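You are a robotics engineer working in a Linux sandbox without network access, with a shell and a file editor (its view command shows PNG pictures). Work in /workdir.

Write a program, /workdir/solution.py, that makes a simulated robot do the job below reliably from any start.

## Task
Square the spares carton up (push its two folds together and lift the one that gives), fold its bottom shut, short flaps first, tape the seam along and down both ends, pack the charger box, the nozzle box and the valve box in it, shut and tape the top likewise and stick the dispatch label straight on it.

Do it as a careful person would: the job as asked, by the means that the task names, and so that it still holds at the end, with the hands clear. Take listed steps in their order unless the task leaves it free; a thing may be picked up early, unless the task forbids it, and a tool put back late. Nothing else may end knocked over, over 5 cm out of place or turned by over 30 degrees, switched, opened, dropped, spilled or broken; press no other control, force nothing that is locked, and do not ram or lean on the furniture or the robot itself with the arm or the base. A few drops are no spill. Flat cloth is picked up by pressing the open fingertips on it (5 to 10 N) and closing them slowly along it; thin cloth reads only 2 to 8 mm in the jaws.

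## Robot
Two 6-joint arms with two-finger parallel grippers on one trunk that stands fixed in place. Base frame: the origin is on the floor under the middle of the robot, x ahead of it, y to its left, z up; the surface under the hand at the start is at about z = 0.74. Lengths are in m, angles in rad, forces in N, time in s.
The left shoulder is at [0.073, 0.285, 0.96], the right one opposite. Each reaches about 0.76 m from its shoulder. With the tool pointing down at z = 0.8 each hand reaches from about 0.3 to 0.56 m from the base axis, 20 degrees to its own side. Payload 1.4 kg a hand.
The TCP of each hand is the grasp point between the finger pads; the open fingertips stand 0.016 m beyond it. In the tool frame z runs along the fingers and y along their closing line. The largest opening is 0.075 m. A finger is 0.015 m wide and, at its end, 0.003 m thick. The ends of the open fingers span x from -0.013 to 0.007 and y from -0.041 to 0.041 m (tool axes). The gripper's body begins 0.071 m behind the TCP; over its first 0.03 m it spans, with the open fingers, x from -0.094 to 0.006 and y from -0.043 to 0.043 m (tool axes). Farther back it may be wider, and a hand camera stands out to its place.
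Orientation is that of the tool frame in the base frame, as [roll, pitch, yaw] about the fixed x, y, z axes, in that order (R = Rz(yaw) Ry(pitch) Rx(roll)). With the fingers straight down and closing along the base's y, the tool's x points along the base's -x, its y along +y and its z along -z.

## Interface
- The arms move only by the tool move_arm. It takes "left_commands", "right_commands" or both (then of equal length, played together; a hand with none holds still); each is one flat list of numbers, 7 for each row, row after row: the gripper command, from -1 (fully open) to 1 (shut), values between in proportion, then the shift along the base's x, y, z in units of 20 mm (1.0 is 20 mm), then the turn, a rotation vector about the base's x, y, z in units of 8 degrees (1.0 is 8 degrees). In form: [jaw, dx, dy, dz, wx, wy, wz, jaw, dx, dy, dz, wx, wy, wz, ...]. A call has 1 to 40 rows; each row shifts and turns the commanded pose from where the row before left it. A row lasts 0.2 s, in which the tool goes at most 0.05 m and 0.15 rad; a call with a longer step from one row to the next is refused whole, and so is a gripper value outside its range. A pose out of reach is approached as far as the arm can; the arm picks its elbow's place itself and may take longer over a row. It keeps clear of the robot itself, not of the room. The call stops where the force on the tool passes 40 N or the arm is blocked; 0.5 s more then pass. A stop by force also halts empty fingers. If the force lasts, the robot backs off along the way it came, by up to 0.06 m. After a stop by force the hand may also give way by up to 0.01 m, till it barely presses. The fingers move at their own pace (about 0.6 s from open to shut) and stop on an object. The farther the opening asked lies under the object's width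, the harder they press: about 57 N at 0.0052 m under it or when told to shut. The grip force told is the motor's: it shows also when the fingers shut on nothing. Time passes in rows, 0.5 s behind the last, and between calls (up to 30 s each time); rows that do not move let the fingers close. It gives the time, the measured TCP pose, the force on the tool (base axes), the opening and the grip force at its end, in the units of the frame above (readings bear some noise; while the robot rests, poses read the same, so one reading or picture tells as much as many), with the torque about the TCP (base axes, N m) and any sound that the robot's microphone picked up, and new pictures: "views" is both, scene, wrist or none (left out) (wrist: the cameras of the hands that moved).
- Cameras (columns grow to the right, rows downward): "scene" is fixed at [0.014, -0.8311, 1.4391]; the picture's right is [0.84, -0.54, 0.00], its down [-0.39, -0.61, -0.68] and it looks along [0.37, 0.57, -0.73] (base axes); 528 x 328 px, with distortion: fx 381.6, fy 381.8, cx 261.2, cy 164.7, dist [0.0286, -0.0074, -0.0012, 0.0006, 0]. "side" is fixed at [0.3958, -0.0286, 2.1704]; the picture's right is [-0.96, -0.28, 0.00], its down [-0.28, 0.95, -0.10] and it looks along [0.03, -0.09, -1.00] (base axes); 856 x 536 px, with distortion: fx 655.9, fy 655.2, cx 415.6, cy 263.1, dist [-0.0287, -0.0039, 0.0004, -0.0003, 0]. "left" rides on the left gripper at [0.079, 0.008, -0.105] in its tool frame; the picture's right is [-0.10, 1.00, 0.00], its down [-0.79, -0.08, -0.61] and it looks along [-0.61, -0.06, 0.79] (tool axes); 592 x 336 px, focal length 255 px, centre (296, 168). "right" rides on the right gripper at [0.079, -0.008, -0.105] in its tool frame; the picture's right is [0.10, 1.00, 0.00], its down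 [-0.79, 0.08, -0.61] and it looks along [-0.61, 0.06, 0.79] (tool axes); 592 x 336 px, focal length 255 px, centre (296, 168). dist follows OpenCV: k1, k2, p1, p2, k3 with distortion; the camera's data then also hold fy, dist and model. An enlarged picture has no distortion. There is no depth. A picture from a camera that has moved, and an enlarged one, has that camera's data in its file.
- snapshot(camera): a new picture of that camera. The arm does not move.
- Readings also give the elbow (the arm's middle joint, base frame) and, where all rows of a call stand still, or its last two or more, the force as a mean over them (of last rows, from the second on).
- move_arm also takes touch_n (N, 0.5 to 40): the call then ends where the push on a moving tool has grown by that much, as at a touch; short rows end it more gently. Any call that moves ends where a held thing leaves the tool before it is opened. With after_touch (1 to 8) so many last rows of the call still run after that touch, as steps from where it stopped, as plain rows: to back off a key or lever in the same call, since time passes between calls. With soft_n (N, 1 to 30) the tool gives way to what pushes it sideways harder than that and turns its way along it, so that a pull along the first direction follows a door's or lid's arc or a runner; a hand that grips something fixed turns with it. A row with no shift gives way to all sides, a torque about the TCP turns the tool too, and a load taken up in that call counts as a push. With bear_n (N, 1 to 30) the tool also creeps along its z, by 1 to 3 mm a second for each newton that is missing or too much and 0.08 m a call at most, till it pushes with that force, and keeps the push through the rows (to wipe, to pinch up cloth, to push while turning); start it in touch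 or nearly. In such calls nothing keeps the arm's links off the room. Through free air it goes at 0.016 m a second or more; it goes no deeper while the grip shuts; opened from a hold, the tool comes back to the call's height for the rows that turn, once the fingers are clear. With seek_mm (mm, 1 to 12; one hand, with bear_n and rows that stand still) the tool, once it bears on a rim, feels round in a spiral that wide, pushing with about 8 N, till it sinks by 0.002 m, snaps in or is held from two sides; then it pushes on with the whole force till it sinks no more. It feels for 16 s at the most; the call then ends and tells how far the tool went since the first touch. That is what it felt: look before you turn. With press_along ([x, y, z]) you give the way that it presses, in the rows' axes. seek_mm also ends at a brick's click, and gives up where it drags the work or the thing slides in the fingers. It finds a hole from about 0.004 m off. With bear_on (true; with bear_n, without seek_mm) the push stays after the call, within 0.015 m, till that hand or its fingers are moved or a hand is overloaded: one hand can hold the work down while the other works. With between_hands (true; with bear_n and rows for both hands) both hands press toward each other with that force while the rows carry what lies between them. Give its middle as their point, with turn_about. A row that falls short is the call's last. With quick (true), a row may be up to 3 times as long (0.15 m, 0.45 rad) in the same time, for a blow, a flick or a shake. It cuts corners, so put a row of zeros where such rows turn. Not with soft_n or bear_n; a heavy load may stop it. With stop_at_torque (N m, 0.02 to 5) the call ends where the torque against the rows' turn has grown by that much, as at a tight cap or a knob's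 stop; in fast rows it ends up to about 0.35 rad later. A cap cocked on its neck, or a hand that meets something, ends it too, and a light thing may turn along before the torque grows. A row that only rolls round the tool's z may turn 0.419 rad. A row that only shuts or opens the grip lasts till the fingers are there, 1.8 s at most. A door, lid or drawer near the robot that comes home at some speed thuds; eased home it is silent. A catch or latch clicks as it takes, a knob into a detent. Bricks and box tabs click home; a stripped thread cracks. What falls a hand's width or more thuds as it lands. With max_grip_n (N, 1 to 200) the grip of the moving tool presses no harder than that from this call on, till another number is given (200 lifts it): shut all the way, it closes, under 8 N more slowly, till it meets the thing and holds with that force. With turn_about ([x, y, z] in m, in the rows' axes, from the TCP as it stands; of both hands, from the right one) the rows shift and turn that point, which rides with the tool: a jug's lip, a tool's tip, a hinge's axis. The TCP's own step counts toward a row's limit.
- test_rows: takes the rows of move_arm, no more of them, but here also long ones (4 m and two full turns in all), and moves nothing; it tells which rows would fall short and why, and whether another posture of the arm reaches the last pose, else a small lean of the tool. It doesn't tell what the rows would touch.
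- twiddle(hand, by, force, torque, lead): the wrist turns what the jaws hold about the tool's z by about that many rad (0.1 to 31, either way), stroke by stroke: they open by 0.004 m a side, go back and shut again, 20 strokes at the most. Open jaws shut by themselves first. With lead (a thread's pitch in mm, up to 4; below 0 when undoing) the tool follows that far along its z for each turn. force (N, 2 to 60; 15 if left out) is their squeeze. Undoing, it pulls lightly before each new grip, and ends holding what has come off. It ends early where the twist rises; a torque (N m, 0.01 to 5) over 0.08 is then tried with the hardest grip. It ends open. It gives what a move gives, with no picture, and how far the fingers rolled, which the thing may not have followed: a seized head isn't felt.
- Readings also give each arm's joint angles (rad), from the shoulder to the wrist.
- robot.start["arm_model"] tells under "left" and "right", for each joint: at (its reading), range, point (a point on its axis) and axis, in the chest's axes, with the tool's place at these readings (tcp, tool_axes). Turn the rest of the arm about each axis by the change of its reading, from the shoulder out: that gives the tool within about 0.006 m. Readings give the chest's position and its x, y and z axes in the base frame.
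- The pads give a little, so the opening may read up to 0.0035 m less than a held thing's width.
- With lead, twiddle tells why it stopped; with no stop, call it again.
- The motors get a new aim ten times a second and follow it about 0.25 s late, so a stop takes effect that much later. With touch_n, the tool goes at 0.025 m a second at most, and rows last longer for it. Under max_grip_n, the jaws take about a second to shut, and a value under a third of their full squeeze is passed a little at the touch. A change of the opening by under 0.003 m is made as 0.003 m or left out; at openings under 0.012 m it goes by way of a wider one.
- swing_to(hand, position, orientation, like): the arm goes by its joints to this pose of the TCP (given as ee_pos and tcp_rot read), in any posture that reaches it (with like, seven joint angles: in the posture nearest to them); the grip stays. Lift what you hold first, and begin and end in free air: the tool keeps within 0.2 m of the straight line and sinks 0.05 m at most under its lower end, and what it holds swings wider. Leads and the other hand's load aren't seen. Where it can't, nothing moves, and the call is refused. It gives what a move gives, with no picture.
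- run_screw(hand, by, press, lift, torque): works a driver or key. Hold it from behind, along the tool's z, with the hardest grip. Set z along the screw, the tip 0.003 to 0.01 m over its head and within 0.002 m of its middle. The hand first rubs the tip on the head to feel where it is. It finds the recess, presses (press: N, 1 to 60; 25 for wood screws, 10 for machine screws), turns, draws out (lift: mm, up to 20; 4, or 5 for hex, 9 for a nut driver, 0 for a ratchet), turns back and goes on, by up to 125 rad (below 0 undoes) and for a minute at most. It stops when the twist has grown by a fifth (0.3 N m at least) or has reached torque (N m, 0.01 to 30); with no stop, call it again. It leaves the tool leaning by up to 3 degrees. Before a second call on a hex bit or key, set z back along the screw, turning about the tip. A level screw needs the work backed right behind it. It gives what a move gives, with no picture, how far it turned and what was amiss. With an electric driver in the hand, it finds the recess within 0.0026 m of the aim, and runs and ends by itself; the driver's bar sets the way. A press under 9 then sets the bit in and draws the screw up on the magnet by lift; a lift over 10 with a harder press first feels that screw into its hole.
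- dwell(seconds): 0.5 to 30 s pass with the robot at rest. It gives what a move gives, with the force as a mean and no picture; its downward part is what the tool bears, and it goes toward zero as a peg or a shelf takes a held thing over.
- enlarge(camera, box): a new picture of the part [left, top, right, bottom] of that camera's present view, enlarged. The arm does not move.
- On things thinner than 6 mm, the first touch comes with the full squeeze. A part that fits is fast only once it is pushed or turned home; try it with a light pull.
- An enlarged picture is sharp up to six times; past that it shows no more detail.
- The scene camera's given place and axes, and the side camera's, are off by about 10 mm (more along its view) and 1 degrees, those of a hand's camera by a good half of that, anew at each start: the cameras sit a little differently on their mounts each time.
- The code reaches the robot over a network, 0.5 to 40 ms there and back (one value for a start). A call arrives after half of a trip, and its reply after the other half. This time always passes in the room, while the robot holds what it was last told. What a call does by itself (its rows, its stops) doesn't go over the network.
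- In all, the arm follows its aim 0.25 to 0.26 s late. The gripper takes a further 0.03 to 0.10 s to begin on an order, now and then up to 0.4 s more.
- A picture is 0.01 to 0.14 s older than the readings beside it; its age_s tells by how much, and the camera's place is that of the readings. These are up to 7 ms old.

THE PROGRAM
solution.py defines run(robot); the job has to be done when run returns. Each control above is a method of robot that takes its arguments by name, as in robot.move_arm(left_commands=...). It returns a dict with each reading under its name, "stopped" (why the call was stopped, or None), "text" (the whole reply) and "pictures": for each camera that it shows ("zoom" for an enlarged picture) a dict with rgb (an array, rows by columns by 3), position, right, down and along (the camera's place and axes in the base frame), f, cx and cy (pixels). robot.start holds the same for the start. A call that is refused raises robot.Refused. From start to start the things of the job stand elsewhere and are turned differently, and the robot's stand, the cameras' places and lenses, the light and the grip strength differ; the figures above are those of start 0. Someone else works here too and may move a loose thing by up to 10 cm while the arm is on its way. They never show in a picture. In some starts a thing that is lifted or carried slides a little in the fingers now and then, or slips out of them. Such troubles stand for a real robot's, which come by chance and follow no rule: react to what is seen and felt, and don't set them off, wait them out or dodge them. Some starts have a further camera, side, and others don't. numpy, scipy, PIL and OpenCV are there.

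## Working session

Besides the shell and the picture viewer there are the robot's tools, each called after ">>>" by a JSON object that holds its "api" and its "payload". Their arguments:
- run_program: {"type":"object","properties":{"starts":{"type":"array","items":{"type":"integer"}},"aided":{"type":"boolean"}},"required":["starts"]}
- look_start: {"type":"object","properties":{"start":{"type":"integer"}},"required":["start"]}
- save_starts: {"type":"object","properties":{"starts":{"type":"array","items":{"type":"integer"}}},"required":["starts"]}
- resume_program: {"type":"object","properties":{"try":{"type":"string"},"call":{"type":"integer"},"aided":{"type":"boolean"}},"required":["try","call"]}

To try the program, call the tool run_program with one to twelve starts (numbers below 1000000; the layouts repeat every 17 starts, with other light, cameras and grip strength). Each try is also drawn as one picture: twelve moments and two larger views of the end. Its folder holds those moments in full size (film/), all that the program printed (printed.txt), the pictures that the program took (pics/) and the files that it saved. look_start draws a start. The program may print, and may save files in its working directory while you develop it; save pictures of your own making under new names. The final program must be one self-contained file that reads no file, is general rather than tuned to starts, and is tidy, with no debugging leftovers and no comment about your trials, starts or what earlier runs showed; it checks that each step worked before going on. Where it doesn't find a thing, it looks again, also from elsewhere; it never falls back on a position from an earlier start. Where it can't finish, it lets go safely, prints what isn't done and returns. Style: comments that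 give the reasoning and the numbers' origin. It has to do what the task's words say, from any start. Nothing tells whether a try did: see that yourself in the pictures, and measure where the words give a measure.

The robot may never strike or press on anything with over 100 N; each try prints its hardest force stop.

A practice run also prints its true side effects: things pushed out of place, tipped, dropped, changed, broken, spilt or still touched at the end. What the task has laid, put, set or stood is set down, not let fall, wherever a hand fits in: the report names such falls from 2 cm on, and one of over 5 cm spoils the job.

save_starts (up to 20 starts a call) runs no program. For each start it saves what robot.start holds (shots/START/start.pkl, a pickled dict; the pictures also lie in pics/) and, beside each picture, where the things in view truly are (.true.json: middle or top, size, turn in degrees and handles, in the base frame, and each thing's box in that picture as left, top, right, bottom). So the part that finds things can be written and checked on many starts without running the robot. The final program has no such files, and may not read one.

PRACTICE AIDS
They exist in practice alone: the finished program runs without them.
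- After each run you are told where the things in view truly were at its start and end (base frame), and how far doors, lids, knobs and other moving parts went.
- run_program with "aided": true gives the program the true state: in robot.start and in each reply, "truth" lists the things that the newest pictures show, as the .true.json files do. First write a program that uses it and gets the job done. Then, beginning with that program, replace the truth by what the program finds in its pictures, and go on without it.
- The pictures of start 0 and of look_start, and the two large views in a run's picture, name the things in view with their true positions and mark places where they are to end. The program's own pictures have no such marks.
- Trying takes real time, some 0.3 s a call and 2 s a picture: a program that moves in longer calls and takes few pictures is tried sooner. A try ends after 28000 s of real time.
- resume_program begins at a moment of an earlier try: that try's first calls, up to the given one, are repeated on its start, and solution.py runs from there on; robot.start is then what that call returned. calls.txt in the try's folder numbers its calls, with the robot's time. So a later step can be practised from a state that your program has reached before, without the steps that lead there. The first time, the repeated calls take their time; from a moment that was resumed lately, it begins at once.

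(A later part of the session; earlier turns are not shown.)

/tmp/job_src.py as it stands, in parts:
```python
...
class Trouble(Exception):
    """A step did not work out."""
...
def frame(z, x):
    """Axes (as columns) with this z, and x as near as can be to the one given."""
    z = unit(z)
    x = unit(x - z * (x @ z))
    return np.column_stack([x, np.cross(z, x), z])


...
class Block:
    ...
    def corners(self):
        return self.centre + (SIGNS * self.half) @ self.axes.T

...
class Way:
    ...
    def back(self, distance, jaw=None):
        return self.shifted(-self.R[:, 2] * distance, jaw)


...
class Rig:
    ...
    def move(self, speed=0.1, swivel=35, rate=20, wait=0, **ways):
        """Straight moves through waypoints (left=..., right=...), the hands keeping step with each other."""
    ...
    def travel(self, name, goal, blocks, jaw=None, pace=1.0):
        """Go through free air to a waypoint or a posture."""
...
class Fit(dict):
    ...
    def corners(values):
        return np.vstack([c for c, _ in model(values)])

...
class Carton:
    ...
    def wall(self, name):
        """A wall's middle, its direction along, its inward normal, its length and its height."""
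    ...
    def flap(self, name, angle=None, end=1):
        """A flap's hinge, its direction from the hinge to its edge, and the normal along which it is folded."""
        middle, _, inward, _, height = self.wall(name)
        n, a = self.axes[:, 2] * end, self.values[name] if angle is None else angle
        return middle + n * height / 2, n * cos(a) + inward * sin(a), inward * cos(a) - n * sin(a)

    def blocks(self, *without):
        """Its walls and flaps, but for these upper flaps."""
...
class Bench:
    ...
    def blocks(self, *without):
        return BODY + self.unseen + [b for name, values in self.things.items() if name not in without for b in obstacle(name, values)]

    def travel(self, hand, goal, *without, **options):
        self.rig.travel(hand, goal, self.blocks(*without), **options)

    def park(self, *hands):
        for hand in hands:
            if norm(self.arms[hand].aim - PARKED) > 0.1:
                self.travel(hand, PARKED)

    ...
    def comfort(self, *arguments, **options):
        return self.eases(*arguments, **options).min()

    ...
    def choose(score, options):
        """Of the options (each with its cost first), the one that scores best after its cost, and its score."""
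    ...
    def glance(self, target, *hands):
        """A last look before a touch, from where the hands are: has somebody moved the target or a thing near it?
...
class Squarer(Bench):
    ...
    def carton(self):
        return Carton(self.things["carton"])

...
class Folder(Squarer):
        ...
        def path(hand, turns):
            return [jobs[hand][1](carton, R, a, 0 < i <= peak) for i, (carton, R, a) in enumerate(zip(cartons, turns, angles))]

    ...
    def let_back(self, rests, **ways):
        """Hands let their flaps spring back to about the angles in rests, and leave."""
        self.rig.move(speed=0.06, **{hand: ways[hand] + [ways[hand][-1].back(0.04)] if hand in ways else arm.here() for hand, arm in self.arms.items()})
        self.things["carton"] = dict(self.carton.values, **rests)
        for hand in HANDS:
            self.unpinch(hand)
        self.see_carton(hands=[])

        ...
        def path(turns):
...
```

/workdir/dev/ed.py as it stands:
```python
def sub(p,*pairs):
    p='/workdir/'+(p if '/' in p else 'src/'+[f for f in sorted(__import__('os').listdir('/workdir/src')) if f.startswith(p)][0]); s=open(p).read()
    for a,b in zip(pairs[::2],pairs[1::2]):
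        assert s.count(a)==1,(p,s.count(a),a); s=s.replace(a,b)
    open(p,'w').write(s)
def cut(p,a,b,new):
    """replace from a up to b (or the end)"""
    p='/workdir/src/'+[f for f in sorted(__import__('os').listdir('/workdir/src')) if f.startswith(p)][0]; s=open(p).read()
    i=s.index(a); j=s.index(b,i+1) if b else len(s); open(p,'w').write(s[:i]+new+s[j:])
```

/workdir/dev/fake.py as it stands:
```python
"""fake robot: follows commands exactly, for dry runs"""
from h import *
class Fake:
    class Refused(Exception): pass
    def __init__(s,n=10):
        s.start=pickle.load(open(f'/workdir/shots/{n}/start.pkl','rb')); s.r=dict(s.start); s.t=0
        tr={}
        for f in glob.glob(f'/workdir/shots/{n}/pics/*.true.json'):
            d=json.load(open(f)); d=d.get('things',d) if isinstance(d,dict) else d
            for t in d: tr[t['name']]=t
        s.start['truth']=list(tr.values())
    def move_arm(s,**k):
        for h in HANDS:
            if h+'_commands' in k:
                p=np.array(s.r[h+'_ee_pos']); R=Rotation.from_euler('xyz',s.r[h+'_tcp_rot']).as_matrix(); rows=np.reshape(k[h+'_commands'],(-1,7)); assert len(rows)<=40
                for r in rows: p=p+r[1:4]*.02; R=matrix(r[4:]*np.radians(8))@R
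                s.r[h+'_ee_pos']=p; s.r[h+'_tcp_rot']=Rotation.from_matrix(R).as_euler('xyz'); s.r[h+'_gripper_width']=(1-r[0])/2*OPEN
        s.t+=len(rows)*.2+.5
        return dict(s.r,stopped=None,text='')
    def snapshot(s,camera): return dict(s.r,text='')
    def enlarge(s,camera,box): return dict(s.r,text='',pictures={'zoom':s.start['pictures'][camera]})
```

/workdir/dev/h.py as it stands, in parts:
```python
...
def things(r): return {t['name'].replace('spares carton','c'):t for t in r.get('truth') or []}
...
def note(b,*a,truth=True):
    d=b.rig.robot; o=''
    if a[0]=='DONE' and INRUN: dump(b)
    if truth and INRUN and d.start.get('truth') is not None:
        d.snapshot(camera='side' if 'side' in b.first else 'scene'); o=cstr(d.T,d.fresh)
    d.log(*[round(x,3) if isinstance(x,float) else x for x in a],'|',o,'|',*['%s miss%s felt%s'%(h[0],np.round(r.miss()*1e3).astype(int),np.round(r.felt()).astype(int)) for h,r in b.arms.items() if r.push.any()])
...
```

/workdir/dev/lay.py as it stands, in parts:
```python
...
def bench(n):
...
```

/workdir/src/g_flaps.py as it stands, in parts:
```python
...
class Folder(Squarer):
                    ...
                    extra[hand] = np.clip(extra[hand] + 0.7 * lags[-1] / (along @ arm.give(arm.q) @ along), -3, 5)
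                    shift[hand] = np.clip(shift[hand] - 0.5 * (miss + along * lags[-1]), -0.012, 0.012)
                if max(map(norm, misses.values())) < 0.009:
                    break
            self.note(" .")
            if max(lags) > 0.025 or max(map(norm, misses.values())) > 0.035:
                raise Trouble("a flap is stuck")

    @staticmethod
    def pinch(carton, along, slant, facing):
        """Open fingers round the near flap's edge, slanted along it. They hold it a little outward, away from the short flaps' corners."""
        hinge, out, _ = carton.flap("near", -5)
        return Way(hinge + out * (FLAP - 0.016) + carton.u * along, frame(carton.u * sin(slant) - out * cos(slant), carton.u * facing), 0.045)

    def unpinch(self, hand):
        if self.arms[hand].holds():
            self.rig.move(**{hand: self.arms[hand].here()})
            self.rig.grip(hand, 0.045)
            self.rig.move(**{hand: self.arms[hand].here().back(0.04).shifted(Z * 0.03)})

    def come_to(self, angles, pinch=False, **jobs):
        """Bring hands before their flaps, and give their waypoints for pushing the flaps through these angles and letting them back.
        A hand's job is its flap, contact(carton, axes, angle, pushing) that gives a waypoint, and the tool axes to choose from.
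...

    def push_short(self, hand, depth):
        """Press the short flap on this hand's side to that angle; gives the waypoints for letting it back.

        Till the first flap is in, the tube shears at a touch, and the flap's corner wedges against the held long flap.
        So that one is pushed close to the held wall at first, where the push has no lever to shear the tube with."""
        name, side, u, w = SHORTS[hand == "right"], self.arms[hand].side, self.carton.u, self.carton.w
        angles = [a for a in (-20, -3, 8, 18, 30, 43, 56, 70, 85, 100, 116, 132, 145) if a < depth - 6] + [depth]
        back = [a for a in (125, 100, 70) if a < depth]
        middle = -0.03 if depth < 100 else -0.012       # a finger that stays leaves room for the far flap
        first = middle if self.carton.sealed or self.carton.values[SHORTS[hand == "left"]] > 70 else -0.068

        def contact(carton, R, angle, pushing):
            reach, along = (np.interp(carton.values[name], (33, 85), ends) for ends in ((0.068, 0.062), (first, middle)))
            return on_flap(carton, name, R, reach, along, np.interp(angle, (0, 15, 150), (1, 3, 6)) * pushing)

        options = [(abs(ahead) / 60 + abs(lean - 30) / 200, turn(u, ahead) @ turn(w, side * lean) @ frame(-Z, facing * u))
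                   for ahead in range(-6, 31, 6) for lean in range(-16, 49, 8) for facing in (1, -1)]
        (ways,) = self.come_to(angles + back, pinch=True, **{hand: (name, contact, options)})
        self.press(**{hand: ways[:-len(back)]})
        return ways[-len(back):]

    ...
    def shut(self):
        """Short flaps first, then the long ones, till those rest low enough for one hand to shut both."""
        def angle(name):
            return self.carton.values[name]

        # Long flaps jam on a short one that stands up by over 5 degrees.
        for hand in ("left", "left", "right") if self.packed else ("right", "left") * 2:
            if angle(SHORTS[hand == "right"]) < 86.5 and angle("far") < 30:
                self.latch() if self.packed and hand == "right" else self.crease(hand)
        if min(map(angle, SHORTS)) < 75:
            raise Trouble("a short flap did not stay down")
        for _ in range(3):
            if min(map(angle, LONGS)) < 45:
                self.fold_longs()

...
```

```bash
cd /workdir; cat dev/ed.py dev/full.py; sed -n 1,40p dev/lay.py; python - <<'E'
import sys; sys.path.insert(0,'dev')
from ed import *
sub('g','for lean in range(-16, 49, 8) for facing','for lean in range(0, 49, 8) for facing')
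E
```

```text
def sub(p,*pairs):
    p='/workdir/'+(p if '/' in p else 'src/'+[f for f in sorted(__import__('os').listdir('/workdir/src')) if f.startswith(p)][0]); s=open(p).read()
    for a,b in zip(pairs[::2],pairs[1::2]):
        assert s.count(a)==1,(p,s.count(a),a); s=s.replace(a,b)
    open(p,'w').write(s)
def cut(p,a,b,new):
    """replace from a up to b (or the end)"""
    p='/workdir/src/'+[f for f in sorted(__import__('os').listdir('/workdir/src')) if f.startswith(p)][0]; s=open(p).read()
    i=s.index(a); j=s.index(b,i+1) if b else len(s); open(p,'w').write(s[:i]+new+s[j:])
"""dry run of the whole job on layouts: the arms follow their aims, the cameras confirm what is believed"""
import sys; sys.path.insert(0,'/workdir/dev')
from lay import *
import h,io
def read(r,reply):
    for a in r.arms.values():
        if a.aim is None: continue
        a.q=a.aim; hw=getattr(a,'hw',0)
        if a.jaw>hw: a.hw=hw=0
        a.width=max(a.jaw,hw)
_read=Rig.read
Bench.refit=lambda *a,**k:True; Bench.snap=lambda *a:None; Bench.zooms=lambda *a:[]; h.dump=lambda *a,**k:None
Fake.dwell=lambda s,**k:dict(s.r,text='',stopped=None)
Bench.see_held=lambda s,h,g,p:g
_g=Rig.grip
def _grip(r,n,o,force=200):
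    f=sys._getframe(1); c=f.f_code.co_name
    if o==0: r.arms[n].hw={'grip_gun':.021,'take_box':f.f_locals.get('width'),'take_label':0}.get(c,.003)
    return _g(r,n,o,force)
Rig.grip=_grip
def _it(s):
    for hand,arm in s.arms.items(): o=s.carton.u*arm.side; s.look(hand,s.carton.centre+o*.1,.3,1,(25,40,55),o)
    return True
Taper.is_taped=_it
Labeller.see_label=lambda s,v,values,sup:values
def _shl(s): s.look("right",s.carton.top+Z*.07,0.24,2,(45,60,78),s.carton.u); return s.label
Labeller.see_held_label=_shl
def _la(s): s.park('left'); s.look('right',s.carton.top,.25,2,(60,78)); return 0
Labeller.label_angle=_la
def _ci(s,name,hand='right'): s.look(hand,s.carton.centre+.03*s.carton.u,.32,1,(70,85)); del s.things[name]; s.packed.append(name); return True
Packer.check_in=_ci
_sh=Squarer.shove
def shove(s,goal):
    ok=_sh(s,goal); s.note('shove',ok,vec(goal['x'],goal['y'],goal['yaw']))
    if ok: s.things['carton']=dict(goal)
    return ok
Squarer.shove=shove
Job.take_stock=lambda s:(_ for _ in ()).throw(SystemExit)
if __name__=='__main__':
  V='-v' in sys.argv
  for n in [int(a) for a in sys.argv[1:] if a.isdigit()] or range(17):
    Rig.read=_read; b,d=bench(n); Rig.read=read; d.f=io.StringIO(); t=time.time()
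    try: b.work(b.next_step); left=b.finish()
    except SystemExit: left='STOPPED'
    except Exception: left=traceback.format_exc()[-700:]
    L=[l.split('] ',1)[1].replace(' |  |','') for l in d.f.getvalue().split('\n') if l]
    print('==',n,left,'sim',round(d.robot.t),'cpu',round(time.time()-t))
    for l in L:
        low=[float(x) for x in re.findall(r'(?<![\[\d.-])(-?\d\.\d+)(?: \[[^\]]*\](?: -?\d+ -?[\d.]+)?)?\s*$',l.split('|')[0])] if l.startswith(('plan','pinch','anchor','box','relay','shift','swing','peel','lay')) else []
        if V and not l.startswith((' .','(')) or l.startswith(('trouble','shove','relay','bent','bring')) or any(x<.3 for x in low): print('   ',l[:190])
    sys.stdout.flush()
"""a bench for layout n with everything where it truly is"""
from fake import *
TR=pickle.load(open('/workdir/dev/truths17.pkl','rb'))
EDGES=pickle.load(open('/workdir/dev/edges.pkl','rb')) if os.path.exists('/workdir/dev/edges.pkl') else {}
def bench(n):
    f=Fake(n); d=Dev(f); b=Top(d); T=TR[n]; b.unseen=[]; b.table_edges=EDGES.get(n,np.array([[-1.,0,.22],[0,1,-.4]]))
    v=lambda k,dy=0,**o:dict(x=T[k]['centre'][0],y=T[k]['centre'][1],yaw=wrap(T[k]['yaw']+dy),**o)
    b.things['feeder']=v('dispatch label',90)
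    b.things['leaflet']=v('carton leaflet',90) if 'carton leaflet' in T else dict(x=.82,y=-.25,yaw=0)
    b.things['gun']=v('red tape gun') if 'red tape gun' in T else dict(x=.52,y=-.6,yaw=10)
    for k,dy in(('charger box',0),('nozzle box',0),('valve box',90)): b.things[k]=v(k,dy,name=k)
    c=v('c') if 'c' in T else dict(x=.45,y=-.17,yaw=-90); u=heading(c['yaw'])
    b.things['carton']=flat_carton(c['x']+.085*u[0],c['y']+.085*u[1],c['yaw'])
    for a in b.arms.values(): a.q=PARKED.copy()
    b.rig.restart()
    for hd,a in b.arms.items(): p,R=a.chain(a.q)[:2]; f.r[hd+'_ee_pos']=p; f.r[hd+'_tcp_rot']=Rotation.from_matrix(R).as_euler('xyz')
    return b,d
```

>>> {"api": "resume_program", "payload": {"try": "080_start14", "call": 272, "aided": true}}

```text
start 14: the program ran to its end; ended at 556 s after 42 calls; force stops 0; side effects: spares carton front bottom is still touched; spares carton right bottom is still touched; picture: runs/082_start14/film.png
truly, at the start (base frame, m): spares carton middle [0.398, -0.179, 0.742], turned -57.0 degrees; charger box middle [0.344, 0.135, 0.76], turned -53.0 degrees; spares carton inside top [0.361, -0.204, 0.828], turned -57.0 degrees; nozzle box middle [0.465, 0.128, 0.756], turned -168.0 degrees; valve box middle [0.6, 0.209, 0.758], turned 57.0 degrees; dispatch label middle [0.582, 0.055, 0.815], turned -94.0 degrees; spares carton left bottom flap middle [0.304, -0.2, 0.749], turned to 0.0 degrees (shut 90.0, open 0.0); spares carton left wall middle [0.379, -0.15, 0.749], turned to 2.0 degrees (shut 90.0, open 0.0); spares carton front bottom flap middle [0.32, -0.231, 0.742], turned to 0.0 degrees (shut 90.0, open 0.0); spares carton left top flap middle [0.454, -0.1, 0.749], turned to 0.0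 degrees (shut 90.0, open 0.0); spares carton front top flap middle [0.477, -0.128, 0.742], turned to 0.0 degrees (shut 90.0, open 0.0); spares carton back bottom flap middle [0.414, -0.373, 0.752], turned to 0.0 degrees (shut 90.0, open 0.0); spares carton back wall middle [0.492, -0.321, 0.752], turned to 178.0 degrees (shut 90.0, open 0.0); spares carton back top flap middle [0.57, -0.269, 0.752], turned to 0.0 degrees (shut 90.0, open 0.0); label feeder middle [0.608, 0.053, 0.777], turned -94.0 degrees
truly, at the end (base frame, m): spares carton middle [0.296, -0.233, 0.876], turned -62.0 degrees; charger box middle [0.344, 0.135, 0.76], turned -53.0 degrees; spares carton inside top [0.373, -0.192, 0.921], turned -62.0 degrees; nozzle box middle [0.465, 0.128, 0.756], turned -168.0 degrees; valve box middle [0.6, 0.209, 0.758], turned 57.0 degrees; dispatch label middle [0.582, 0.055, 0.815], turned -94.0 degrees; spares carton right bottom flap middle [0.397, -0.264, 0.964], turned to 19.4 degrees (shut 90.0, open 0.0); spares carton right wall middle [0.408, -0.273, 0.876], turned to 113.4 degrees (shut 90.0, open 0.0); spares carton front bottom flap middle [0.292, -0.235, 0.97], turned to -6.2 degrees (shut 90.0, open 0.0); spares carton left bottom flap middle [0.295, -0.059, 0.966], turned to 0.8 degrees (shut 90.0, open 0.0); spares carton right top flap middle [0.408, -0.273, 0.787], turned to 0.0 degrees (shut 90.0, open 0.0); spares carton left wall middle [0.294, -0.058, 0.876], turned to 113.4 degrees (shut 90.0, open 0.0); spares carton back bottom flap middle [0.412, -0.096, 0.97], turned to -8.3 degrees (shut 90.0, open 0.0); spares carton back wall middle [0.406, -0.099, 0.876], turned to 66.6 degrees (shut 90.0, open 0.0); spares carton front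 top flap middle [0.297, -0.232, 0.783], turned to 0.7 degrees (shut 90.0, open 0.0); spares carton back top flap middle [0.407, -0.099, 0.783], turned to -0.1 degrees (shut 90.0, open 0.0)
truly, parts that move: spares carton left bottom flap turns from 90 (shut) to 0 (open) degrees: 0 at the start, 0 to 0.8 on the way, 0.8 at the end; spares carton left wall turns from 90 (shut) to 0 (open) degrees: 2 at the start, 2 to 135 on the way, 113.4 at the end; spares carton front bottom flap turns from 90 (shut) to 0 (open) degrees: 0 at the start, -6.4 to 1.9 on the way, -6.2 at the end; spares carton left top flap turns from 90 (shut) to 0 (open) degrees: 0 at the start, 0 to 0.3 on the way, 0.3 at the end; spares carton front top flap turns from 90 (shut) to 0 (open) degrees: 0 at the start, -1.8 to 4 on the way, 0.7 at the end; spares carton back bottom flap turns from 90 (shut) to 0 (open) degrees: 0 at the start, -28.1 to 0 on the way, -8.3 at the end; spares carton back wall turns from 90 (shut) to 0 (open) degrees: 178 at the start, 45 to 178 on the way, 66.6 at the end; spares carton back top flap turns from 90 (shut) to 0 (open) degrees: 0 at the start, -0.1 to 3 on the way, -0.1 at the end
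```

```bash
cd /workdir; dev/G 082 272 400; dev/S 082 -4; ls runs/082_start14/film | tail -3
```

```text
272 plan right 90/11 90/6 62/0 -0.123 
273 pinch [-0.09, 50, -1] 0.647 
279 glance carton 0 2 near 0 far -7 x 0.379 y -0.200 yaw -63 shear 86 (0.70 272) | sh 86 b 0,1,1,-8.3 t 0,0,1.0,- 0.296,-0.233,0.876 yaw -62
284   | sh 85 b 1,3.0,-2.8,-8.3 t 0,0,1,- 0.294,-0.234,0.877 yaw -64 tilt 88 | l [-2 0 3] [1 -1 -1] r [-1 1 2] [0 1 -1]
286   | sh 93 b 1,7.0,-2.8,-8.3 t 0,0,1,- 0.294,-0.234,0.877 yaw -64 tilt 88 | l [-2 0 3] [1 -2 -1] r [3 -1 1] [-1 2 0]
288   | sh 103 b 1,12,-2.9,-8.3 t 0,0,1,- 0.294,-0.234,0.877 yaw -64 tilt 88 | l [-2 -1 3] [2 -3 -1] r [1 -3 1] [-1 3 -2]
290   | sh 106 b 1,21,-4.1,-8.3 t 0,0,1,- 0.295,-0.234,0.877 yaw -63 tilt 89 | l [0 0 3] [2 -3 -1] r [3 -4 2] [-1 4 -3]
294   | sh 106 b 1,25,-5.5,-8.3 t 0,0,1.7,- 0.296,-0.233,0.877 yaw -63 | l [1 0 3] [3 -5 -1] r [16 -4 0] [-4 5 -4]
298   | sh 106 b 1,26,-5.7,-8.3 t 0,0,1.6,- 0.296,-0.233,0.877 yaw -63 | l [1 0 3] [2 -5 -1] r [21 -24 -4] [-5 8 -5]
302   | sh 106 b 1,28,-6.2,-8.3 t 0,0,-1,- 0.298,-0.232,0.877 yaw -62 | l [2 1 3] [1 -3 -1] r [27 -31 -1] [-4 8 -8]
306   | sh 106 b 1,29,-6.4,-8.3 t 0,0,-1.7,- 0.299,-0.231,0.877 yaw -62 | l [2 2 2] [0 -1 -1] r [36 -32 0] [-4 6 -9]
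310   | sh 113 b 1,19,-6.0,-8.3 t -,0,-0,1 0.297,-0.232,0.876 yaw -62 | l [0 2 2] [-1 1 -1] r [39 -32 -2] [-3 4 -7]
314   | sh 113 b 1,19,-6.2,-8.3 t -,0,1,-0 0.296,-0.233,0.876 yaw -62 | l [-1 1 2] [-1 3 -1] r [40 -30 27] [2 3 -21]
314 trouble: a flap is stuck ['shut:1815', 'crease:1774', 'push_short:1768', 'press:1684']
314 cpu 3
['342_side.png', '346_side.png', '350_side.png', '355_side.png']
09_395s.png
10_467s.png
11_556s.png
```

```bash
cd /workdir; ls runs/082_start14/pics | tail -22 | tr '\n' ' '; grep -n "" runs/082_start14/log.txt | head -3; cat runs/082_start14/calls.txt | sed -n 272,300p | cut -c1-120
```

```text
319_zoom.json 319_zoom.png 324_side.json 324_side.png 326_side.json 326_side.png 328_side.json 328_side.png 330_side.json 330_side.png 334_side.json 334_side.png 338_side.json 338_side.png 342_side.json 342_side.png 346_side.json 346_side.png 350_side.json 350_side.png 355_side.json 355_side.png 1:[272 514s] plan right 90/11 90/6 62/0 -0.123 |  |
2:[273 521s] pinch [-0.09, 50, -1] 0.647 |  |
3:[279 532s] glance carton left end 0 right end 2 near 0 far -7 x 0.379 y -0.200 yaw -63 shear 86 (0.70 272) | sh 86 b 0,1,1,-8.3 t 0,0,1.0,- wall(0.296,-0.233,0.876) yaw -62 tilt 90
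272 513.7 s enlarge
273 520.8 s move_arm
274 527.8 s move_arm
275 532.4 s move_arm
276 532.4 s snapshot
277 532.4 s snapshot
278 532.4 s enlarge
279 532.5 s enlarge
280 535.1 s move_arm
281 535.8 s move_arm
282 537.5 s move_arm
283 538.5 s move_arm
284 538.5 s snapshot
285 539.4 s move_arm
286 539.5 s snapshot
287 540.4 s move_arm
288 540.4 s snapshot
289 541.4 s move_arm
290 541.4 s snapshot
291 542.3 s move_arm
292 543.2 s move_arm
293 543.9 s move_arm
294 543.9 s snapshot
295 544.9 s move_arm
296 545.6 s move_arm
297 546.4 s move_arm
298 546.4 s snapshot
299 547.4 s move_arm
300 548.1 s move_arm
```

View /workdir/pics/a.png

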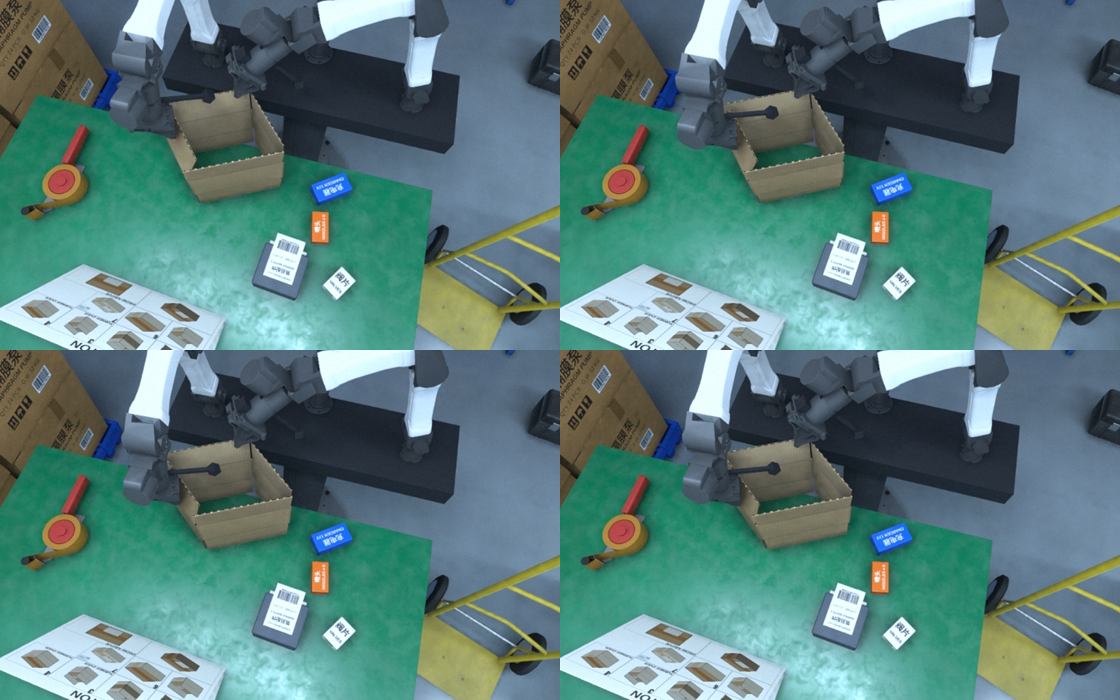

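```bash
cd /workdir; cat > /tmp/t.py <<'E'
import sys; sys.path.insert(0,'/workdir/dev')
from lay import *
def pinch(c,name,angle,along,slant,facing):
    hinge,out,_=c.flap(name,angle); a=c.wall(name)[1]
    return Way(hinge+out*(FLAP-0.016)+a*along,frame(a*sin(slant)-out*cos(slant),a*facing),0.045)
for n,x,y,yaw in ((14,.38,-.2,-62),(14,.42,-.26,-72),(14,.44,-.2,-62)):
    b,d=bench(n); c=b.carton.but(x=x,y=y,yaw=yaw,lying=False,shear=86); b.things['carton']=c.values
    for hand,name in (('right','right end'),('right','left end'),('left','left end'),('left','right end')):
      o=[]
      for amax in (45,60,70,80,90):
        best=(-9,)
        for along in (-.03,0,.03,.05):
            for slant in range(-60,61,10):
                for facing in (1,-1):
                    e=min(b.comfort(hand,[pinch(c,name,a,along,slant,facing)],'carton',touched=c.but(**{name:a}).blocks(name)) for a in np.linspace(0,amax,4))
                    best=max(best,(round(e,2),along,slant,facing))
        o.append((amax,best))
      print(x,y,yaw,hand,name,o)
E
python /tmp/t.py
```

```text
0.38 -0.2 -62 right right end [(45, (1.0, -0.03, 30, -1)), (60, (-0.05, -0.03, 10, -1)), (70, (-0.43, 0.03, 50, -1)), (80, (-0.7, 0.03, 50, -1)), (90, (-1.9, 0.03, 40, -1))]
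0.38 -0.2 -62 right left end [(45, (1.0, 0, 20, -1)), (60, (-0.12, 0.03, 40, -1)), (70, (-0.75, -0.03, 60, -1)), (80, (-0.76, -0.03, 60, -1)), (90, (-1.52, 0.05, 50, -1))]
0.38 -0.2 -62 left left end [(45, (-5.7, 0.05, 60, 1)), (60, (-6.27, 0.05, 60, 1)), (70, (-6.64, 0.05, 60, 1)), (80, (-7.0, 0.05, 60, 1)), (90, (-7.36, 0.05, 60, 1))]
0.38 -0.2 -62 left right end [(45, (-9,)), (60, (-9,)), (70, (-9,)), (80, (-9,)), (90, (-9,))]
0.42 -0.26 -72 right right end [(45, (1.0, -0.03, 30, -1)), (60, (-0.05, -0.03, 10, -1)), (70, (-0.43, 0.03, 50, -1)), (80, (-0.67, 0.03, 50, -1)), (90, (-0.91, 0.03, 50, -1))]
0.42 -0.26 -72 right left end [(45, (1.0, 0, 20, -1)), (60, (-0.12, 0.03, 40, -1)), (70, (-0.75, 0.03, 40, -1)), (80, (-0.76, -0.03, 60, -1)), (90, (-1.52, 0.05, 50, -1))]
0.42 -0.26 -72 left left end [(45, (-6.64, 0.05, 60, 1)), (60, (-7.61, 0, 60, 1)), (70, (-8.03, -0.03, 60, 1)), (80, (-8.3, -0.03, 60, 1)), (90, (-8.43, -0.03, 60, 1))]
0.42 -0.26 -72 left right end [(45, (-9,)), (60, (-9,)), (70, (-9,)), (80, (-9,)), (90, (-9,))]
0.44 -0.2 -62 right right end [(45, (1.0, -0.03, 30, -1)), (60, (-0.05, -0.03, 10, -1)), (70, (-0.43, 0.03, 50, -1)), (80, (-0.63, 0.03, 50, -1)), (90, (-0.91, 0.03, 50, -1))]
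0.44 -0.2 -62 right left end [(45, (1.0, 0, 20, -1)), (60, (-0.12, 0.03, 40, -1)), (70, (-0.75, -0.03, 60, -1)), (80, (-0.76, -0.03, 60, -1)), (90, (-1.52, 0.05, 50, -1))]
0.44 -0.2 -62 left left end [(45, (-6.11, 0.05, 60, 1)), (60, (-6.98, 0.05, 60, 1)), (70, (-7.39, 0.05, 60, 1)), (80, (-7.66, 0.03, 60, 1)), (90, (-7.79, 0.03, 60, 1))]
0.44 -0.2 -62 left right end [(45, (-9,)), (60, (-9,)), (70, (-9,)), (80, (-9,)), (90, (-9,))]
```

```bash
cd /workdir; python - <<'E'
import sys; sys.path.insert(0,'dev')
from ed import *
cut('g','    @staticmethod\n    def pinch','    def unpinch','''    @staticmethod
    def pinch(carton, along, slant, facing, name="near", angle=-5):
        """Open fingers round a flap's edge, slanted along it. The near flap is held a little outward, away from the short flaps' corners."""
        (hinge, out, _), edge = carton.flap(name, angle), carton.wall(name)[1]
        return Way(hinge + out * (FLAP - 0.016) + edge * along, frame(edge * sin(slant) - out * cos(slant), edge * facing), 0.045)

''')
cut('g','    def push_short','        name, side, u, w','''    def start_short(self):
        """Bend the first short flap in by 60 degrees between the fingers, after which it rests at 30.

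        Till a flap is in, the tube shears at a touch. A push would thus wedge the upright flap's corner against a long flap."""
        name, angles = "right end", (20, 40, 60, 45, 32)

        def ways(*grip):
            return [self.pinch(self.carton, *grip, name, angle) for angle in (self.carton.values[name], *angles)]

        grip, ease = self.choose(lambda *grip: self.comfort("right", ways(*grip), "carton", touched=self.carton.blocks(name)),
                                 [(0, along, slant, facing) for along in (-0.03, 0, 0.03) for slant in range(-10, 51, 10) for facing in (1, -1)])
        self.note("start", grip, ease, truth=False)
        self.park("left")
        self.travel("right", ways(*grip)[0].back(0.06))
        self.glance("carton", "right")
        around, *bends = ways(*grip)
        self.rig.move(speed=0.06, right=around)
        if self.rig.grip("right", 0) < 0.0012:
            raise Trouble("the short flap was missed")
        self.things["carton"] = dict(self.carton.values, **{name: 30})
        for part in (bends[:3], bends[3:]):
            self.rig.move(speed=0.05, swivel=22, right=[Way(way.p, way.R, 0, -1.5 * Z) for way in part], wait=0.6)
            self.note(" bent")
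        self.let_back({})

    def push_short(self, hand, depth):
        """Press the short flap on this hand's side to that angle; gives the waypoints for letting it back.
        The first one is pushed close to the held wall for a start, where the push has little lever to shear the tube with."""
''')
sub('g','''else -0.068
''','''else -0.063
''','''np.interp(carton.values[name], (33, 85), ends)''','''np.interp(carton.values[name], (50, 100), ends)''',
'''        # Long flaps jam on''','''        if not self.carton.sealed and max(map(angle, SHORTS)) < 22:
            self.start_short()
        # Long flaps jam on''')
E
python dev/full.py 14 5 -v | grep -v "^   \(DONE\|relay\|box\|inside\)" | cut -c1-150 | head -50
```

```text
== 14 [] sim 930 cpu 43
    plan [ 0.08 15.   10.   25.  ] 1.0
    left off r miss[0 0 0] felt[-1  2 -4]
    DONE square 0
    plan [-0.04 70.   38.  ] 0.815 [ 0.4   -0.2    0.877]
    up 0.003
    DONE stand_up 0
    start [-0.03, 20, -1] 0.004
     bent r miss[0 0 0] felt[ 0  0 -1]
     bent r miss[0 0 0] felt[ 0  0 -1]
    plan right 62/0 0.107
    pinch [-0.09, 50, -1] 0.657
    plan left 0/32 0/24 0/15 0.766
    pinch [0.09, 0, -1] 0.714
    bent right 5 J4 ['let_back', 'unpinch']
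    plan left 8/50 0.793
    plan right 125/42 125/49 125/57 0.828
    DONE shut 0
    shift gun [-0.08  0.   30.  ] 1.0
    shifting -0.08 [0.423 0.    0.906] 1.0
    plan hold 8/34 8/29 0.801
    top [0. 0. 0.] l miss[0 0 0] felt[  0   0 -11] r miss[0 0 0] felt[ 0  0 -5]
    up l miss[0 0 0] felt[  0   0 -10] r miss[0 0 0] felt[ 0  0 -7]
    anchor -0.07 -28.0 0.529 l miss[0 0 0] felt[  0   0 -10] r miss[0 0 0] felt[ 0  0 -7]
    anchored l miss[0 0 0] felt[ 0  0 -7] r miss[0 0 0] felt[ 0  0 -7]
    taped
    DONE seal 0
    swing left -20.0 46.0 1.0 [ 0.45  -0.2    0.829] -74 1
    swing right 140.0 38.0 0.803 [ 0.45  -0.2    0.829] -74 1
    DONE lay_down 1
    plan [-0.04 58.   38.  ] 1.0 [ 0.4   -0.2    0.792]
    up 0.003
    DONE stand_up 1
    box charger box right [0.03 8.   1.   4.   0.  ] (180, -12) 1.0
    take [0. 0. 0.]
    down [0. 0. 0.] r miss[0 0 0] felt[ 0  0 -2]
    DONE pack_box charger box 1
    box nozzle box right [ 0.06 40.    1.   16.    8.  ] (180, 0) 1.0
    take [0. 0. 0.]
    down [0. 0. 0.] r miss[0 0 0] felt[ 0  0 -2]
    DONE pack_box nozzle box 1
    box valve box left [ 0.06 56.    1.    4.    0.  ] (180, 0) 0.953
    take [0. 0. 0.]
    down [0. 0. 0.] l miss[0 0 0] felt[ 0  0 -2]
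    DONE pack_box valve box 1
    plan left 0/32 0/24 0/15 0.766
    pinch [0.09, -10, -1] 0.96
    plan right 62/0 0.656
    pinch [-0.09, 50, -1] 1.0
    plan left 8/50 0/57 0/64 -8/64 0.305 r miss[0 0 0] felt[ 0  0 -5]
```

```bash
cd /workdir; cat solution.py | head -5; grep -n "def start_short" src/g_flaps.py; ls runs | tail -3
```

```text
import sys; sys.path.insert(0,'/workdir/dev')
from h import *
def run(robot):
    s=os.getcwd().split('start')[-1]
    b,d=restore(robot,{'5':'080_start5/state_121.pkl','14':'080_start14/state_272.pkl'}[s])
113:    def start_short(self):
080_start5
081_start14
082_start14
```

>>> {"api": "resume_program", "payload": {"try": "080_start14", "call": 272, "aided": true}}

```text
start 14: the program ran to its end; ended at 731 s after 203 calls; force stops 0; side effects: none; picture: runs/083_start14/film.png
truly, at the start (base frame, m): spares carton middle [0.398, -0.179, 0.742], turned -57.0 degrees; charger box middle [0.344, 0.135, 0.76], turned -53.0 degrees; spares carton inside top [0.361, -0.204, 0.828], turned -57.0 degrees; nozzle box middle [0.465, 0.128, 0.756], turned -168.0 degrees; valve box middle [0.6, 0.209, 0.758], turned 57.0 degrees; dispatch label middle [0.582, 0.055, 0.815], turned -94.0 degrees; spares carton left bottom flap middle [0.304, -0.2, 0.749], turned to 0.0 degrees (shut 90.0, open 0.0); spares carton left wall middle [0.379, -0.15, 0.749], turned to 2.0 degrees (shut 90.0, open 0.0); spares carton front bottom flap middle [0.32, -0.231, 0.742], turned to 0.0 degrees (shut 90.0, open 0.0); spares carton left top flap middle [0.454, -0.1, 0.749], turned to 0.0 degrees (shut 90.0, open 0.0); spares carton front top flap middle [0.477, -0.128, 0.742], turned to 0.0 degrees (shut 90.0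, open 0.0); spares carton back bottom flap middle [0.414, -0.373, 0.752], turned to 0.0 degrees (shut 90.0, open 0.0); spares carton back wall middle [0.492, -0.321, 0.752], turned to 178.0 degrees (shut 90.0, open 0.0); spares carton back top flap middle [0.57, -0.269, 0.752], turned to 0.0 degrees (shut 90.0, open 0.0); label feeder middle [0.608, 0.053, 0.777], turned -94.0 degrees
truly, at the end (base frame, m): spares carton middle [0.314, -0.24, 0.876], turned -57.0 degrees; charger box middle [0.344, 0.135, 0.76], turned -53.0 degrees; spares carton inside top [0.387, -0.193, 0.921], turned -57.0 degrees; nozzle box middle [0.465, 0.128, 0.756], turned -168.0 degrees; valve box middle [0.6, 0.209, 0.758], turned 57.0 degrees; dispatch label middle [0.582, 0.055, 0.815], turned -94.0 degrees; spares carton back bottom flap middle [0.435, -0.17, 0.953], turned to 52.4 degrees (shut 90.0, open 0.0); spares carton front bottom flap middle [0.342, -0.221, 0.954], turned to 52.4 degrees (shut 90.0, open 0.0); spares carton left bottom flap middle [0.345, -0.13, 0.921], turned to 92.6 degrees (shut 90.0, open 0.0); spares carton right bottom flap middle [0.432, -0.261, 0.922], turned to 91.8 degrees (shut 90.0, open 0.0); spares carton back wall middle [0.463, -0.152, 0.876], turned to 92.3 degrees (shut 90.0, open 0.0); spares carton left wall middle [0.323, -0.093, 0.876], turned to 87.7 degrees (shut 90.0, open 0.0); spares carton right wall middle [0.454, -0.298, 0.876], turned to 87.7 degrees (shut 90.0, open 0.0); spares carton front top flap middle [0.314, -0.239, 0.783], turned to 0.7 degrees (shut 90.0, open 0.0); spares carton left top flap middle [0.323, -0.093, 0.787], turned to 0.3 degrees (shut 90.0, open 0.0); spares carton back top flap middle [0.462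, -0.153, 0.783], turned to 2.2 degrees (shut 90.0, open 0.0)
truly, parts that move: spares carton left bottom flap turns from 90 (shut) to 0 (open) degrees: 0 at the start, 0 to 156.7 on the way, 92.6 at the end; spares carton left wall turns from 90 (shut) to 0 (open) degrees: 2 at the start, 2 to 92.4 on the way, 87.7 at the end; spares carton front bottom flap turns from 90 (shut) to 0 (open) degrees: 0 at the start, -5.9 to 90.3 on the way, 52.4 at the end; spares carton left top flap turns from 90 (shut) to 0 (open) degrees: 0 at the start, 0 to 0.3 on the way, 0.3 at the end; spares carton front top flap turns from 90 (shut) to 0 (open) degrees: 0 at the start, -1.4 to 4.2 on the way, 0.7 at the end; spares carton back bottom flap turns from 90 (shut) to 0 (open) degrees: 0 at the start, -8.9 to 90.3 on the way, 52.4 at the end; spares carton back wall turns from 90 (shut) to 0 (open) degrees: 178 at the start, 87.6 to 178 on the way, 92.3 at the end; spares carton back top flap turns from 90 (shut) to 0 (open) degrees: 0 at the start, -1.8 to 2.7 on the way, 2.2 at the end
```

```bash
cd /workdir; dev/G 083 272 480 150 | head -60
```

```text
272 start [-0.03, 10, -1] 0.056 
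277 glance carton -1 2 near -1 far -8 x 0.378 y -0.203 yaw -62 shear 87 (0.70 280) | sh 86 b 0,1,1,-8.3 t -,0,1.0,1.1 0.296,-0.233,0.876 yaw -62
281  bent | sh 88 b 0,59,1,-8.3 t -,0,1,1.4 0.296,-0.234,0.877 yaw -62 | r [-1 3 1] [1 -1 -2]
283  bent | sh 88 b 0,32,1,-8.3 t -,0,1,1.4 0.298,-0.232,0.876 yaw -63 | r [1 1 1] [0 0 -1]
291 see_carton carton -1 30 near -1 far -8 x 0.379 y -0.200 yaw -63 shear 88 (0.69 266) | sh 88 b 0,28,1,-8.3 t -,0,1,1.4 0.298,-0.232,0.876 yaw -63
291 plan right 63/0 0.117 
292 pinch [-0.09, 50, -1] 0.733 
298 glance carton 0 29 near -1 far -7 x 0.380 y -0.198 yaw -64 shear 87 (0.69 289) | sh 88 b 0,28,1,-8.3 t 0,0,1,- 0.298,-0.232,0.876 yaw -63
303   | sh 87 b 1,29,-3.0,-8.3 t 0,0,1,- 0.296,-0.233,0.877 yaw -64 tilt 88 | l [-1 1 1] [1 -1 -1] r [0 -1 -1] [0 1 0]
305   | sh 88 b 1,38,-3.0,-8.3 t 0,0,1,- 0.297,-0.234,0.877 yaw -64 tilt 88 | l [-1 0 2] [1 -2 -1] r [-1 -1 -3] [-1 2 1]
307   | sh 88 b 1,45,-3.1,-8.3 t 0,0,1,- 0.297,-0.234,0.877 yaw -64 tilt 88 | l [-1 0 2] [1 -2 -1] r [-3 -1 -3] [-1 2 0]
309   | sh 89 b 1,52,-4.1,-8.3 t 0,0,1,- 0.298,-0.233,0.877 yaw -64 tilt 89 | l [0 1 2] [1 -2 -1] r [-4 -3 -2] [0 2 0]
311   | sh 89 b 1,60,-5.4,-8.3 t 0,0,0,- 0.299,-0.233,0.877 yaw -63 | l [1 2 2] [1 -2 -1] r [-11 -5 -2] [1 2 -1]
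314   | sh 89 b 1,70,-5.4,-8.3 t -,0,-1,2.6 0.301,-0.232,0.877 yaw -63 | l [2 2 2] [0 -1 0] r [-18 -6 -2] [2 2 -2]
316   | sh 89 b 1,78,-5.4,-8.3 t -,0,-1,2.7 0.301,-0.232,0.877 yaw -63 | l [2 2 2] [0 -1 0] r [-15 -5 1] [2 1 -3]
318   | sh 89 b 1,91,-5.4,-8.3 t -,0,-1.0,2.7 0.301,-0.232,0.877 yaw -63 | l [2 2 2] [0 0 0] r [-20 -7 -2] [3 0 -3]
320   | sh 89 b 1,101,-5.4,-8.3 t -,0,-1.1,2.7 0.301,-0.232,0.877 yaw -63 | l [2 2 1] [-1 0 0] r [-18 -8 -1] [3 0 -4]
322   | sh 89 b 1,115,-5.4,-8.3 t -,0,-1.1,2.7 0.301,-0.232,0.877 yaw -63 | l [2 2 1] [-1 1 0] r [-17 -9 -2] [3 -1 -4]
324   | sh 87 b 1,124,-5.6,-8.3 t -,0,-1.3,2.0 0.302,-0.231,0.877 yaw -63 | l [2 2 1] [-1 2 -1] r [-15 -8 1] [3 -2 -5]
326   | sh 87 b 1,132,-5.9,-8.3 t -,0,-1.4,1.7 0.303,-0.231,0.877 yaw -63 | l [2 2 1] [-2 3 -1] r [-15 -7 3] [4 -4 -6]
330   | sh 86 b 1,140,-5.6,-8.3 t -,0,3.9,-0 0.299,-0.234,0.877 yaw -65 | l [1 2 1] [-3 5 0] r [11 -1 7] [2 -6 -5]
339 see_carton carton 0 83 near -2 far -8 x 0.383 y -0.201 yaw -64 shear 89 (0.64 269) | sh 88 b 1,83,-1.4,-8.3 t -,0,1.6,-0 0.300,-0.233,0.876 yaw -64
339 plan left 0/32 0/24 0/15 0.766 
340 pinch [0.09, 0, -1] 0.597 
340 bent right 3 J4 ['come_to', 'travel']
347 glance carton 0 86 near -4 far -7 x 0.381 y -0.201 yaw -64 shear 87 (0.78 356) | sh 88 b 1,83,-1.4,-8.3 t 0,0,1.6,- 0.300,-0.233,0.876 yaw -64
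352   | sh 87 b 1.1,83,-3.6,-8.3 t 0,0,1.0,- 0.301,-0.233,0.876 yaw -64 | l [2 -6 4] [0 0 0] r [1 -3 -1] [0 2 0]
354   | sh 87 b 5.1,83,-3.6,-8.3 t 0,0,1.0,- 0.301,-0.233,0.876 yaw -64 | l [1 1 -1] [0 -1 0] r [1 -3 -1] [-1 2 0]
356   | sh 87 b 11,83,-3.7,-8.5 t 0,0,1.0,- 0.301,-0.233,0.876 yaw -64 | l [-2 5 -4] [1 -2 0] r [0 -3 -1] [-1 3 0]
359   | sh 87 b 23,83,-3.9,-8.8 t 0,0,1.0,- 0.301,-0.233,0.876 yaw -65 | l [-1 5 -3] [2 -4 -2] r [-1 -2 -1] [-2 4 0]
361   | sh 87 b 38,83,-4.0,-8.8 t 0,0,1.0,- 0.301,-0.232,0.876 yaw -65 | l [1 1 -4] [1 -3 -3] r [-1 -2 -1] [-2 4 0]
363   | sh 87 b 51,83,-4.0,-8.8 t 0,0,1,- 0.301,-0.232,0.876 yaw -65 | l [1 -2 -4] [1 -2 -3] r [0 -2 -1] [-1 3 0]
365   | sh 87 b 62,83,-4.0,-8.8 t 0,-,1,-0 0.301,-0.232,0.876 yaw -65 | l [1 -4 -1] [1 -1 -4] r [0 -3 -1] [-1 2 0]
367   | sh 87 b 80,83,-4.0,-8.8 t 0,-,1,-0 0.301,-0.232,0.876 yaw -65 | l [3 -8 -1] [0 1 -4] r [1 -3 -1] [0 1 0]
370   | sh 88 b 92,83,-4.0,-8.8 t 0,-,1,0 0.301,-0.232,0.876 yaw -65 | l [3 -6 3] [-1 3 -7] r [1 -4 -1] [1 0 0]
374   | sh 92 b 136,83,-4.0,-8.8 t 0,-,1,0 0.301,-0.232,0.876 yaw -65 | l [-10 15 -16] [0 1 -1] r [1 -5 -1] [1 0 0]
378   | sh 92 b 143,83,-4.0,-8.8 t 0,-,1,0 0.301,-0.232,0.876 yaw -65 | l [-2 5 -16] [-2 3 2] r [1 -5 -1] [1 -1 0]
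380   | sh 92 b 144,83,-4.0,-8.8 t 0,-,1,0 0.301,-0.232,0.876 yaw -65 | l [0 1 1] [-1 2 -2] r [1 -5 -1] [1 -1 0]
382   | sh 92 b 153,83,-4.0,-8.8 t 0,-,1,0 0.301,-0.232,0.876 yaw -65 | l [2 0 2] [-2 3 -2] r [1 -5 -1] [1 -1 0]
386 bent right 3 J4 ['let_back', 'unpinch']
386 bent right 7 J4 ['let_back', 'unpinch']
391 see_carton carton 88 83 near -4 far -8 x 0.382 y -0.197 yaw -65 shear 91 (0.70 307) | sh 91 b 93,83,-1.1,-8.8 t 0,-,1,0 0.301,-0.232,0.876 yaw -65
391 plan right 90/6 65/0 0.637 
392 pinch [-0.09, 50, -1] 1.0 
398 glance carton 92 83 near -2 far -8 x 0.384 y -0.196 yaw -66 shear 92 (0.66 259) | sh 91 b 93,83,-1.1,-8.8 t -,0,1,0 0.301,-0.232,0.876 yaw -65
403   | sh 89 b 93,83,-3.4,-8.8 t -,0,1,0 0.300,-0.233,0.877 yaw -66 tilt 88 | l [-2 1 1] [0 0 -1] r [-3 0 -4] [0 0 1]
405   | sh 89 b 93,84,-3.4,-8.8 t -,0,1,0 0.300,-0.233,0.877 yaw -66 tilt 88 | l [-2 1 1] [0 0 0] r [-1 0 -2] [0 0 0]
407   | sh 88 b 93,88,-3.4,-8.8 t -,0,1,0 0.300,-0.233,0.877 yaw -66 tilt 88 | l [-2 1 1] [0 0 0] r [0 0 -2] [0 0 0]
409   | sh 88 b 93,93,-3.4,-8.8 t -,0,1,0 0.300,-0.233,0.877 yaw -66 tilt 88 | l [-2 1 1] [0 0 0] r [1 1 -2] [0 0 0]
411   | sh 88 b 93,97,-3.7,-8.8 t -,0,1.2,0 0.301,-0.233,0.877 yaw -66 tilt 89 | l [-1 1 1] [0 0 0] r [2 0 0] [0 0 -1]
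413   | sh 88 b 93,102,-3.7,-8.8 t -,0,1.2,0 0.301,-0.233,0.877 yaw -66 tilt 89 | l [-1 1 1] [0 0 0] r [2 0 1] [0 0 -2]
415   | sh 88 b 93,110,-3.7,-8.8 t -,0,1.2,0 0.301,-0.233,0.877 yaw -66 tilt 89 | l [-1 1 1] [0 0 0] r [2 0 0] [0 -1 -2]
417   | sh 88 b 93,117,-3.7,-8.8 t -,0,1.2,0 0.301,-0.233,0.877 yaw -66 tilt 89 | l [-1 1 1] [0 1 0] r [3 0 0] [0 -1 -1]
419   | sh 88 b 93,124,-3.7,-8.8 t -,0,1.2,0 0.301,-0.233,0.877 yaw -66 tilt 89 | l [-2 1 1] [0 1 0] r [3 0 0] [0 -1 -1]
421   | sh 88 b 93,132,-3.7,-8.8 t -,0,1.2,0 0.301,-0.233,0.877 yaw -66 tilt 89 | l [-1 1 1] [0 1 0] r [3 0 0] [0 -1 -1]
423   | sh 88 b 93,140,-3.7,-8.8 t -,0,1.2,0 0.301,-0.233,0.877 yaw -66 tilt 89 | l [-1 1 1] [-1 2 0] r [2 -1 0] [1 -2 -1]
425   | sh 88 b 93,147,-3.7,-8.8 t -,0,1.2,0 0.301,-0.233,0.877 yaw -66 tilt 89 | l [-2 1 0] [-1 2 0] r [2 -2 -1] [1 -2 -1]
427   | sh 88 b 93,153,-3.7,-8.8 t -,0,1.2,0 0.301,-0.233,0.877 yaw -66 tilt 89 | l [-1 1 0] [-1 2 0] r [3 -2 -1] [1 -2 0]
436 see_carton carton 95 92 near -4 far -8 x 0.387 y -0.202 yaw -66 shear 90 (0.58 241) | sh 88 b 93,93,-1.4,-8.9 t -,0,1.3,0 0.302,-0.233,0.876 yaw -65
436 plan left 8/50 0.791 
```

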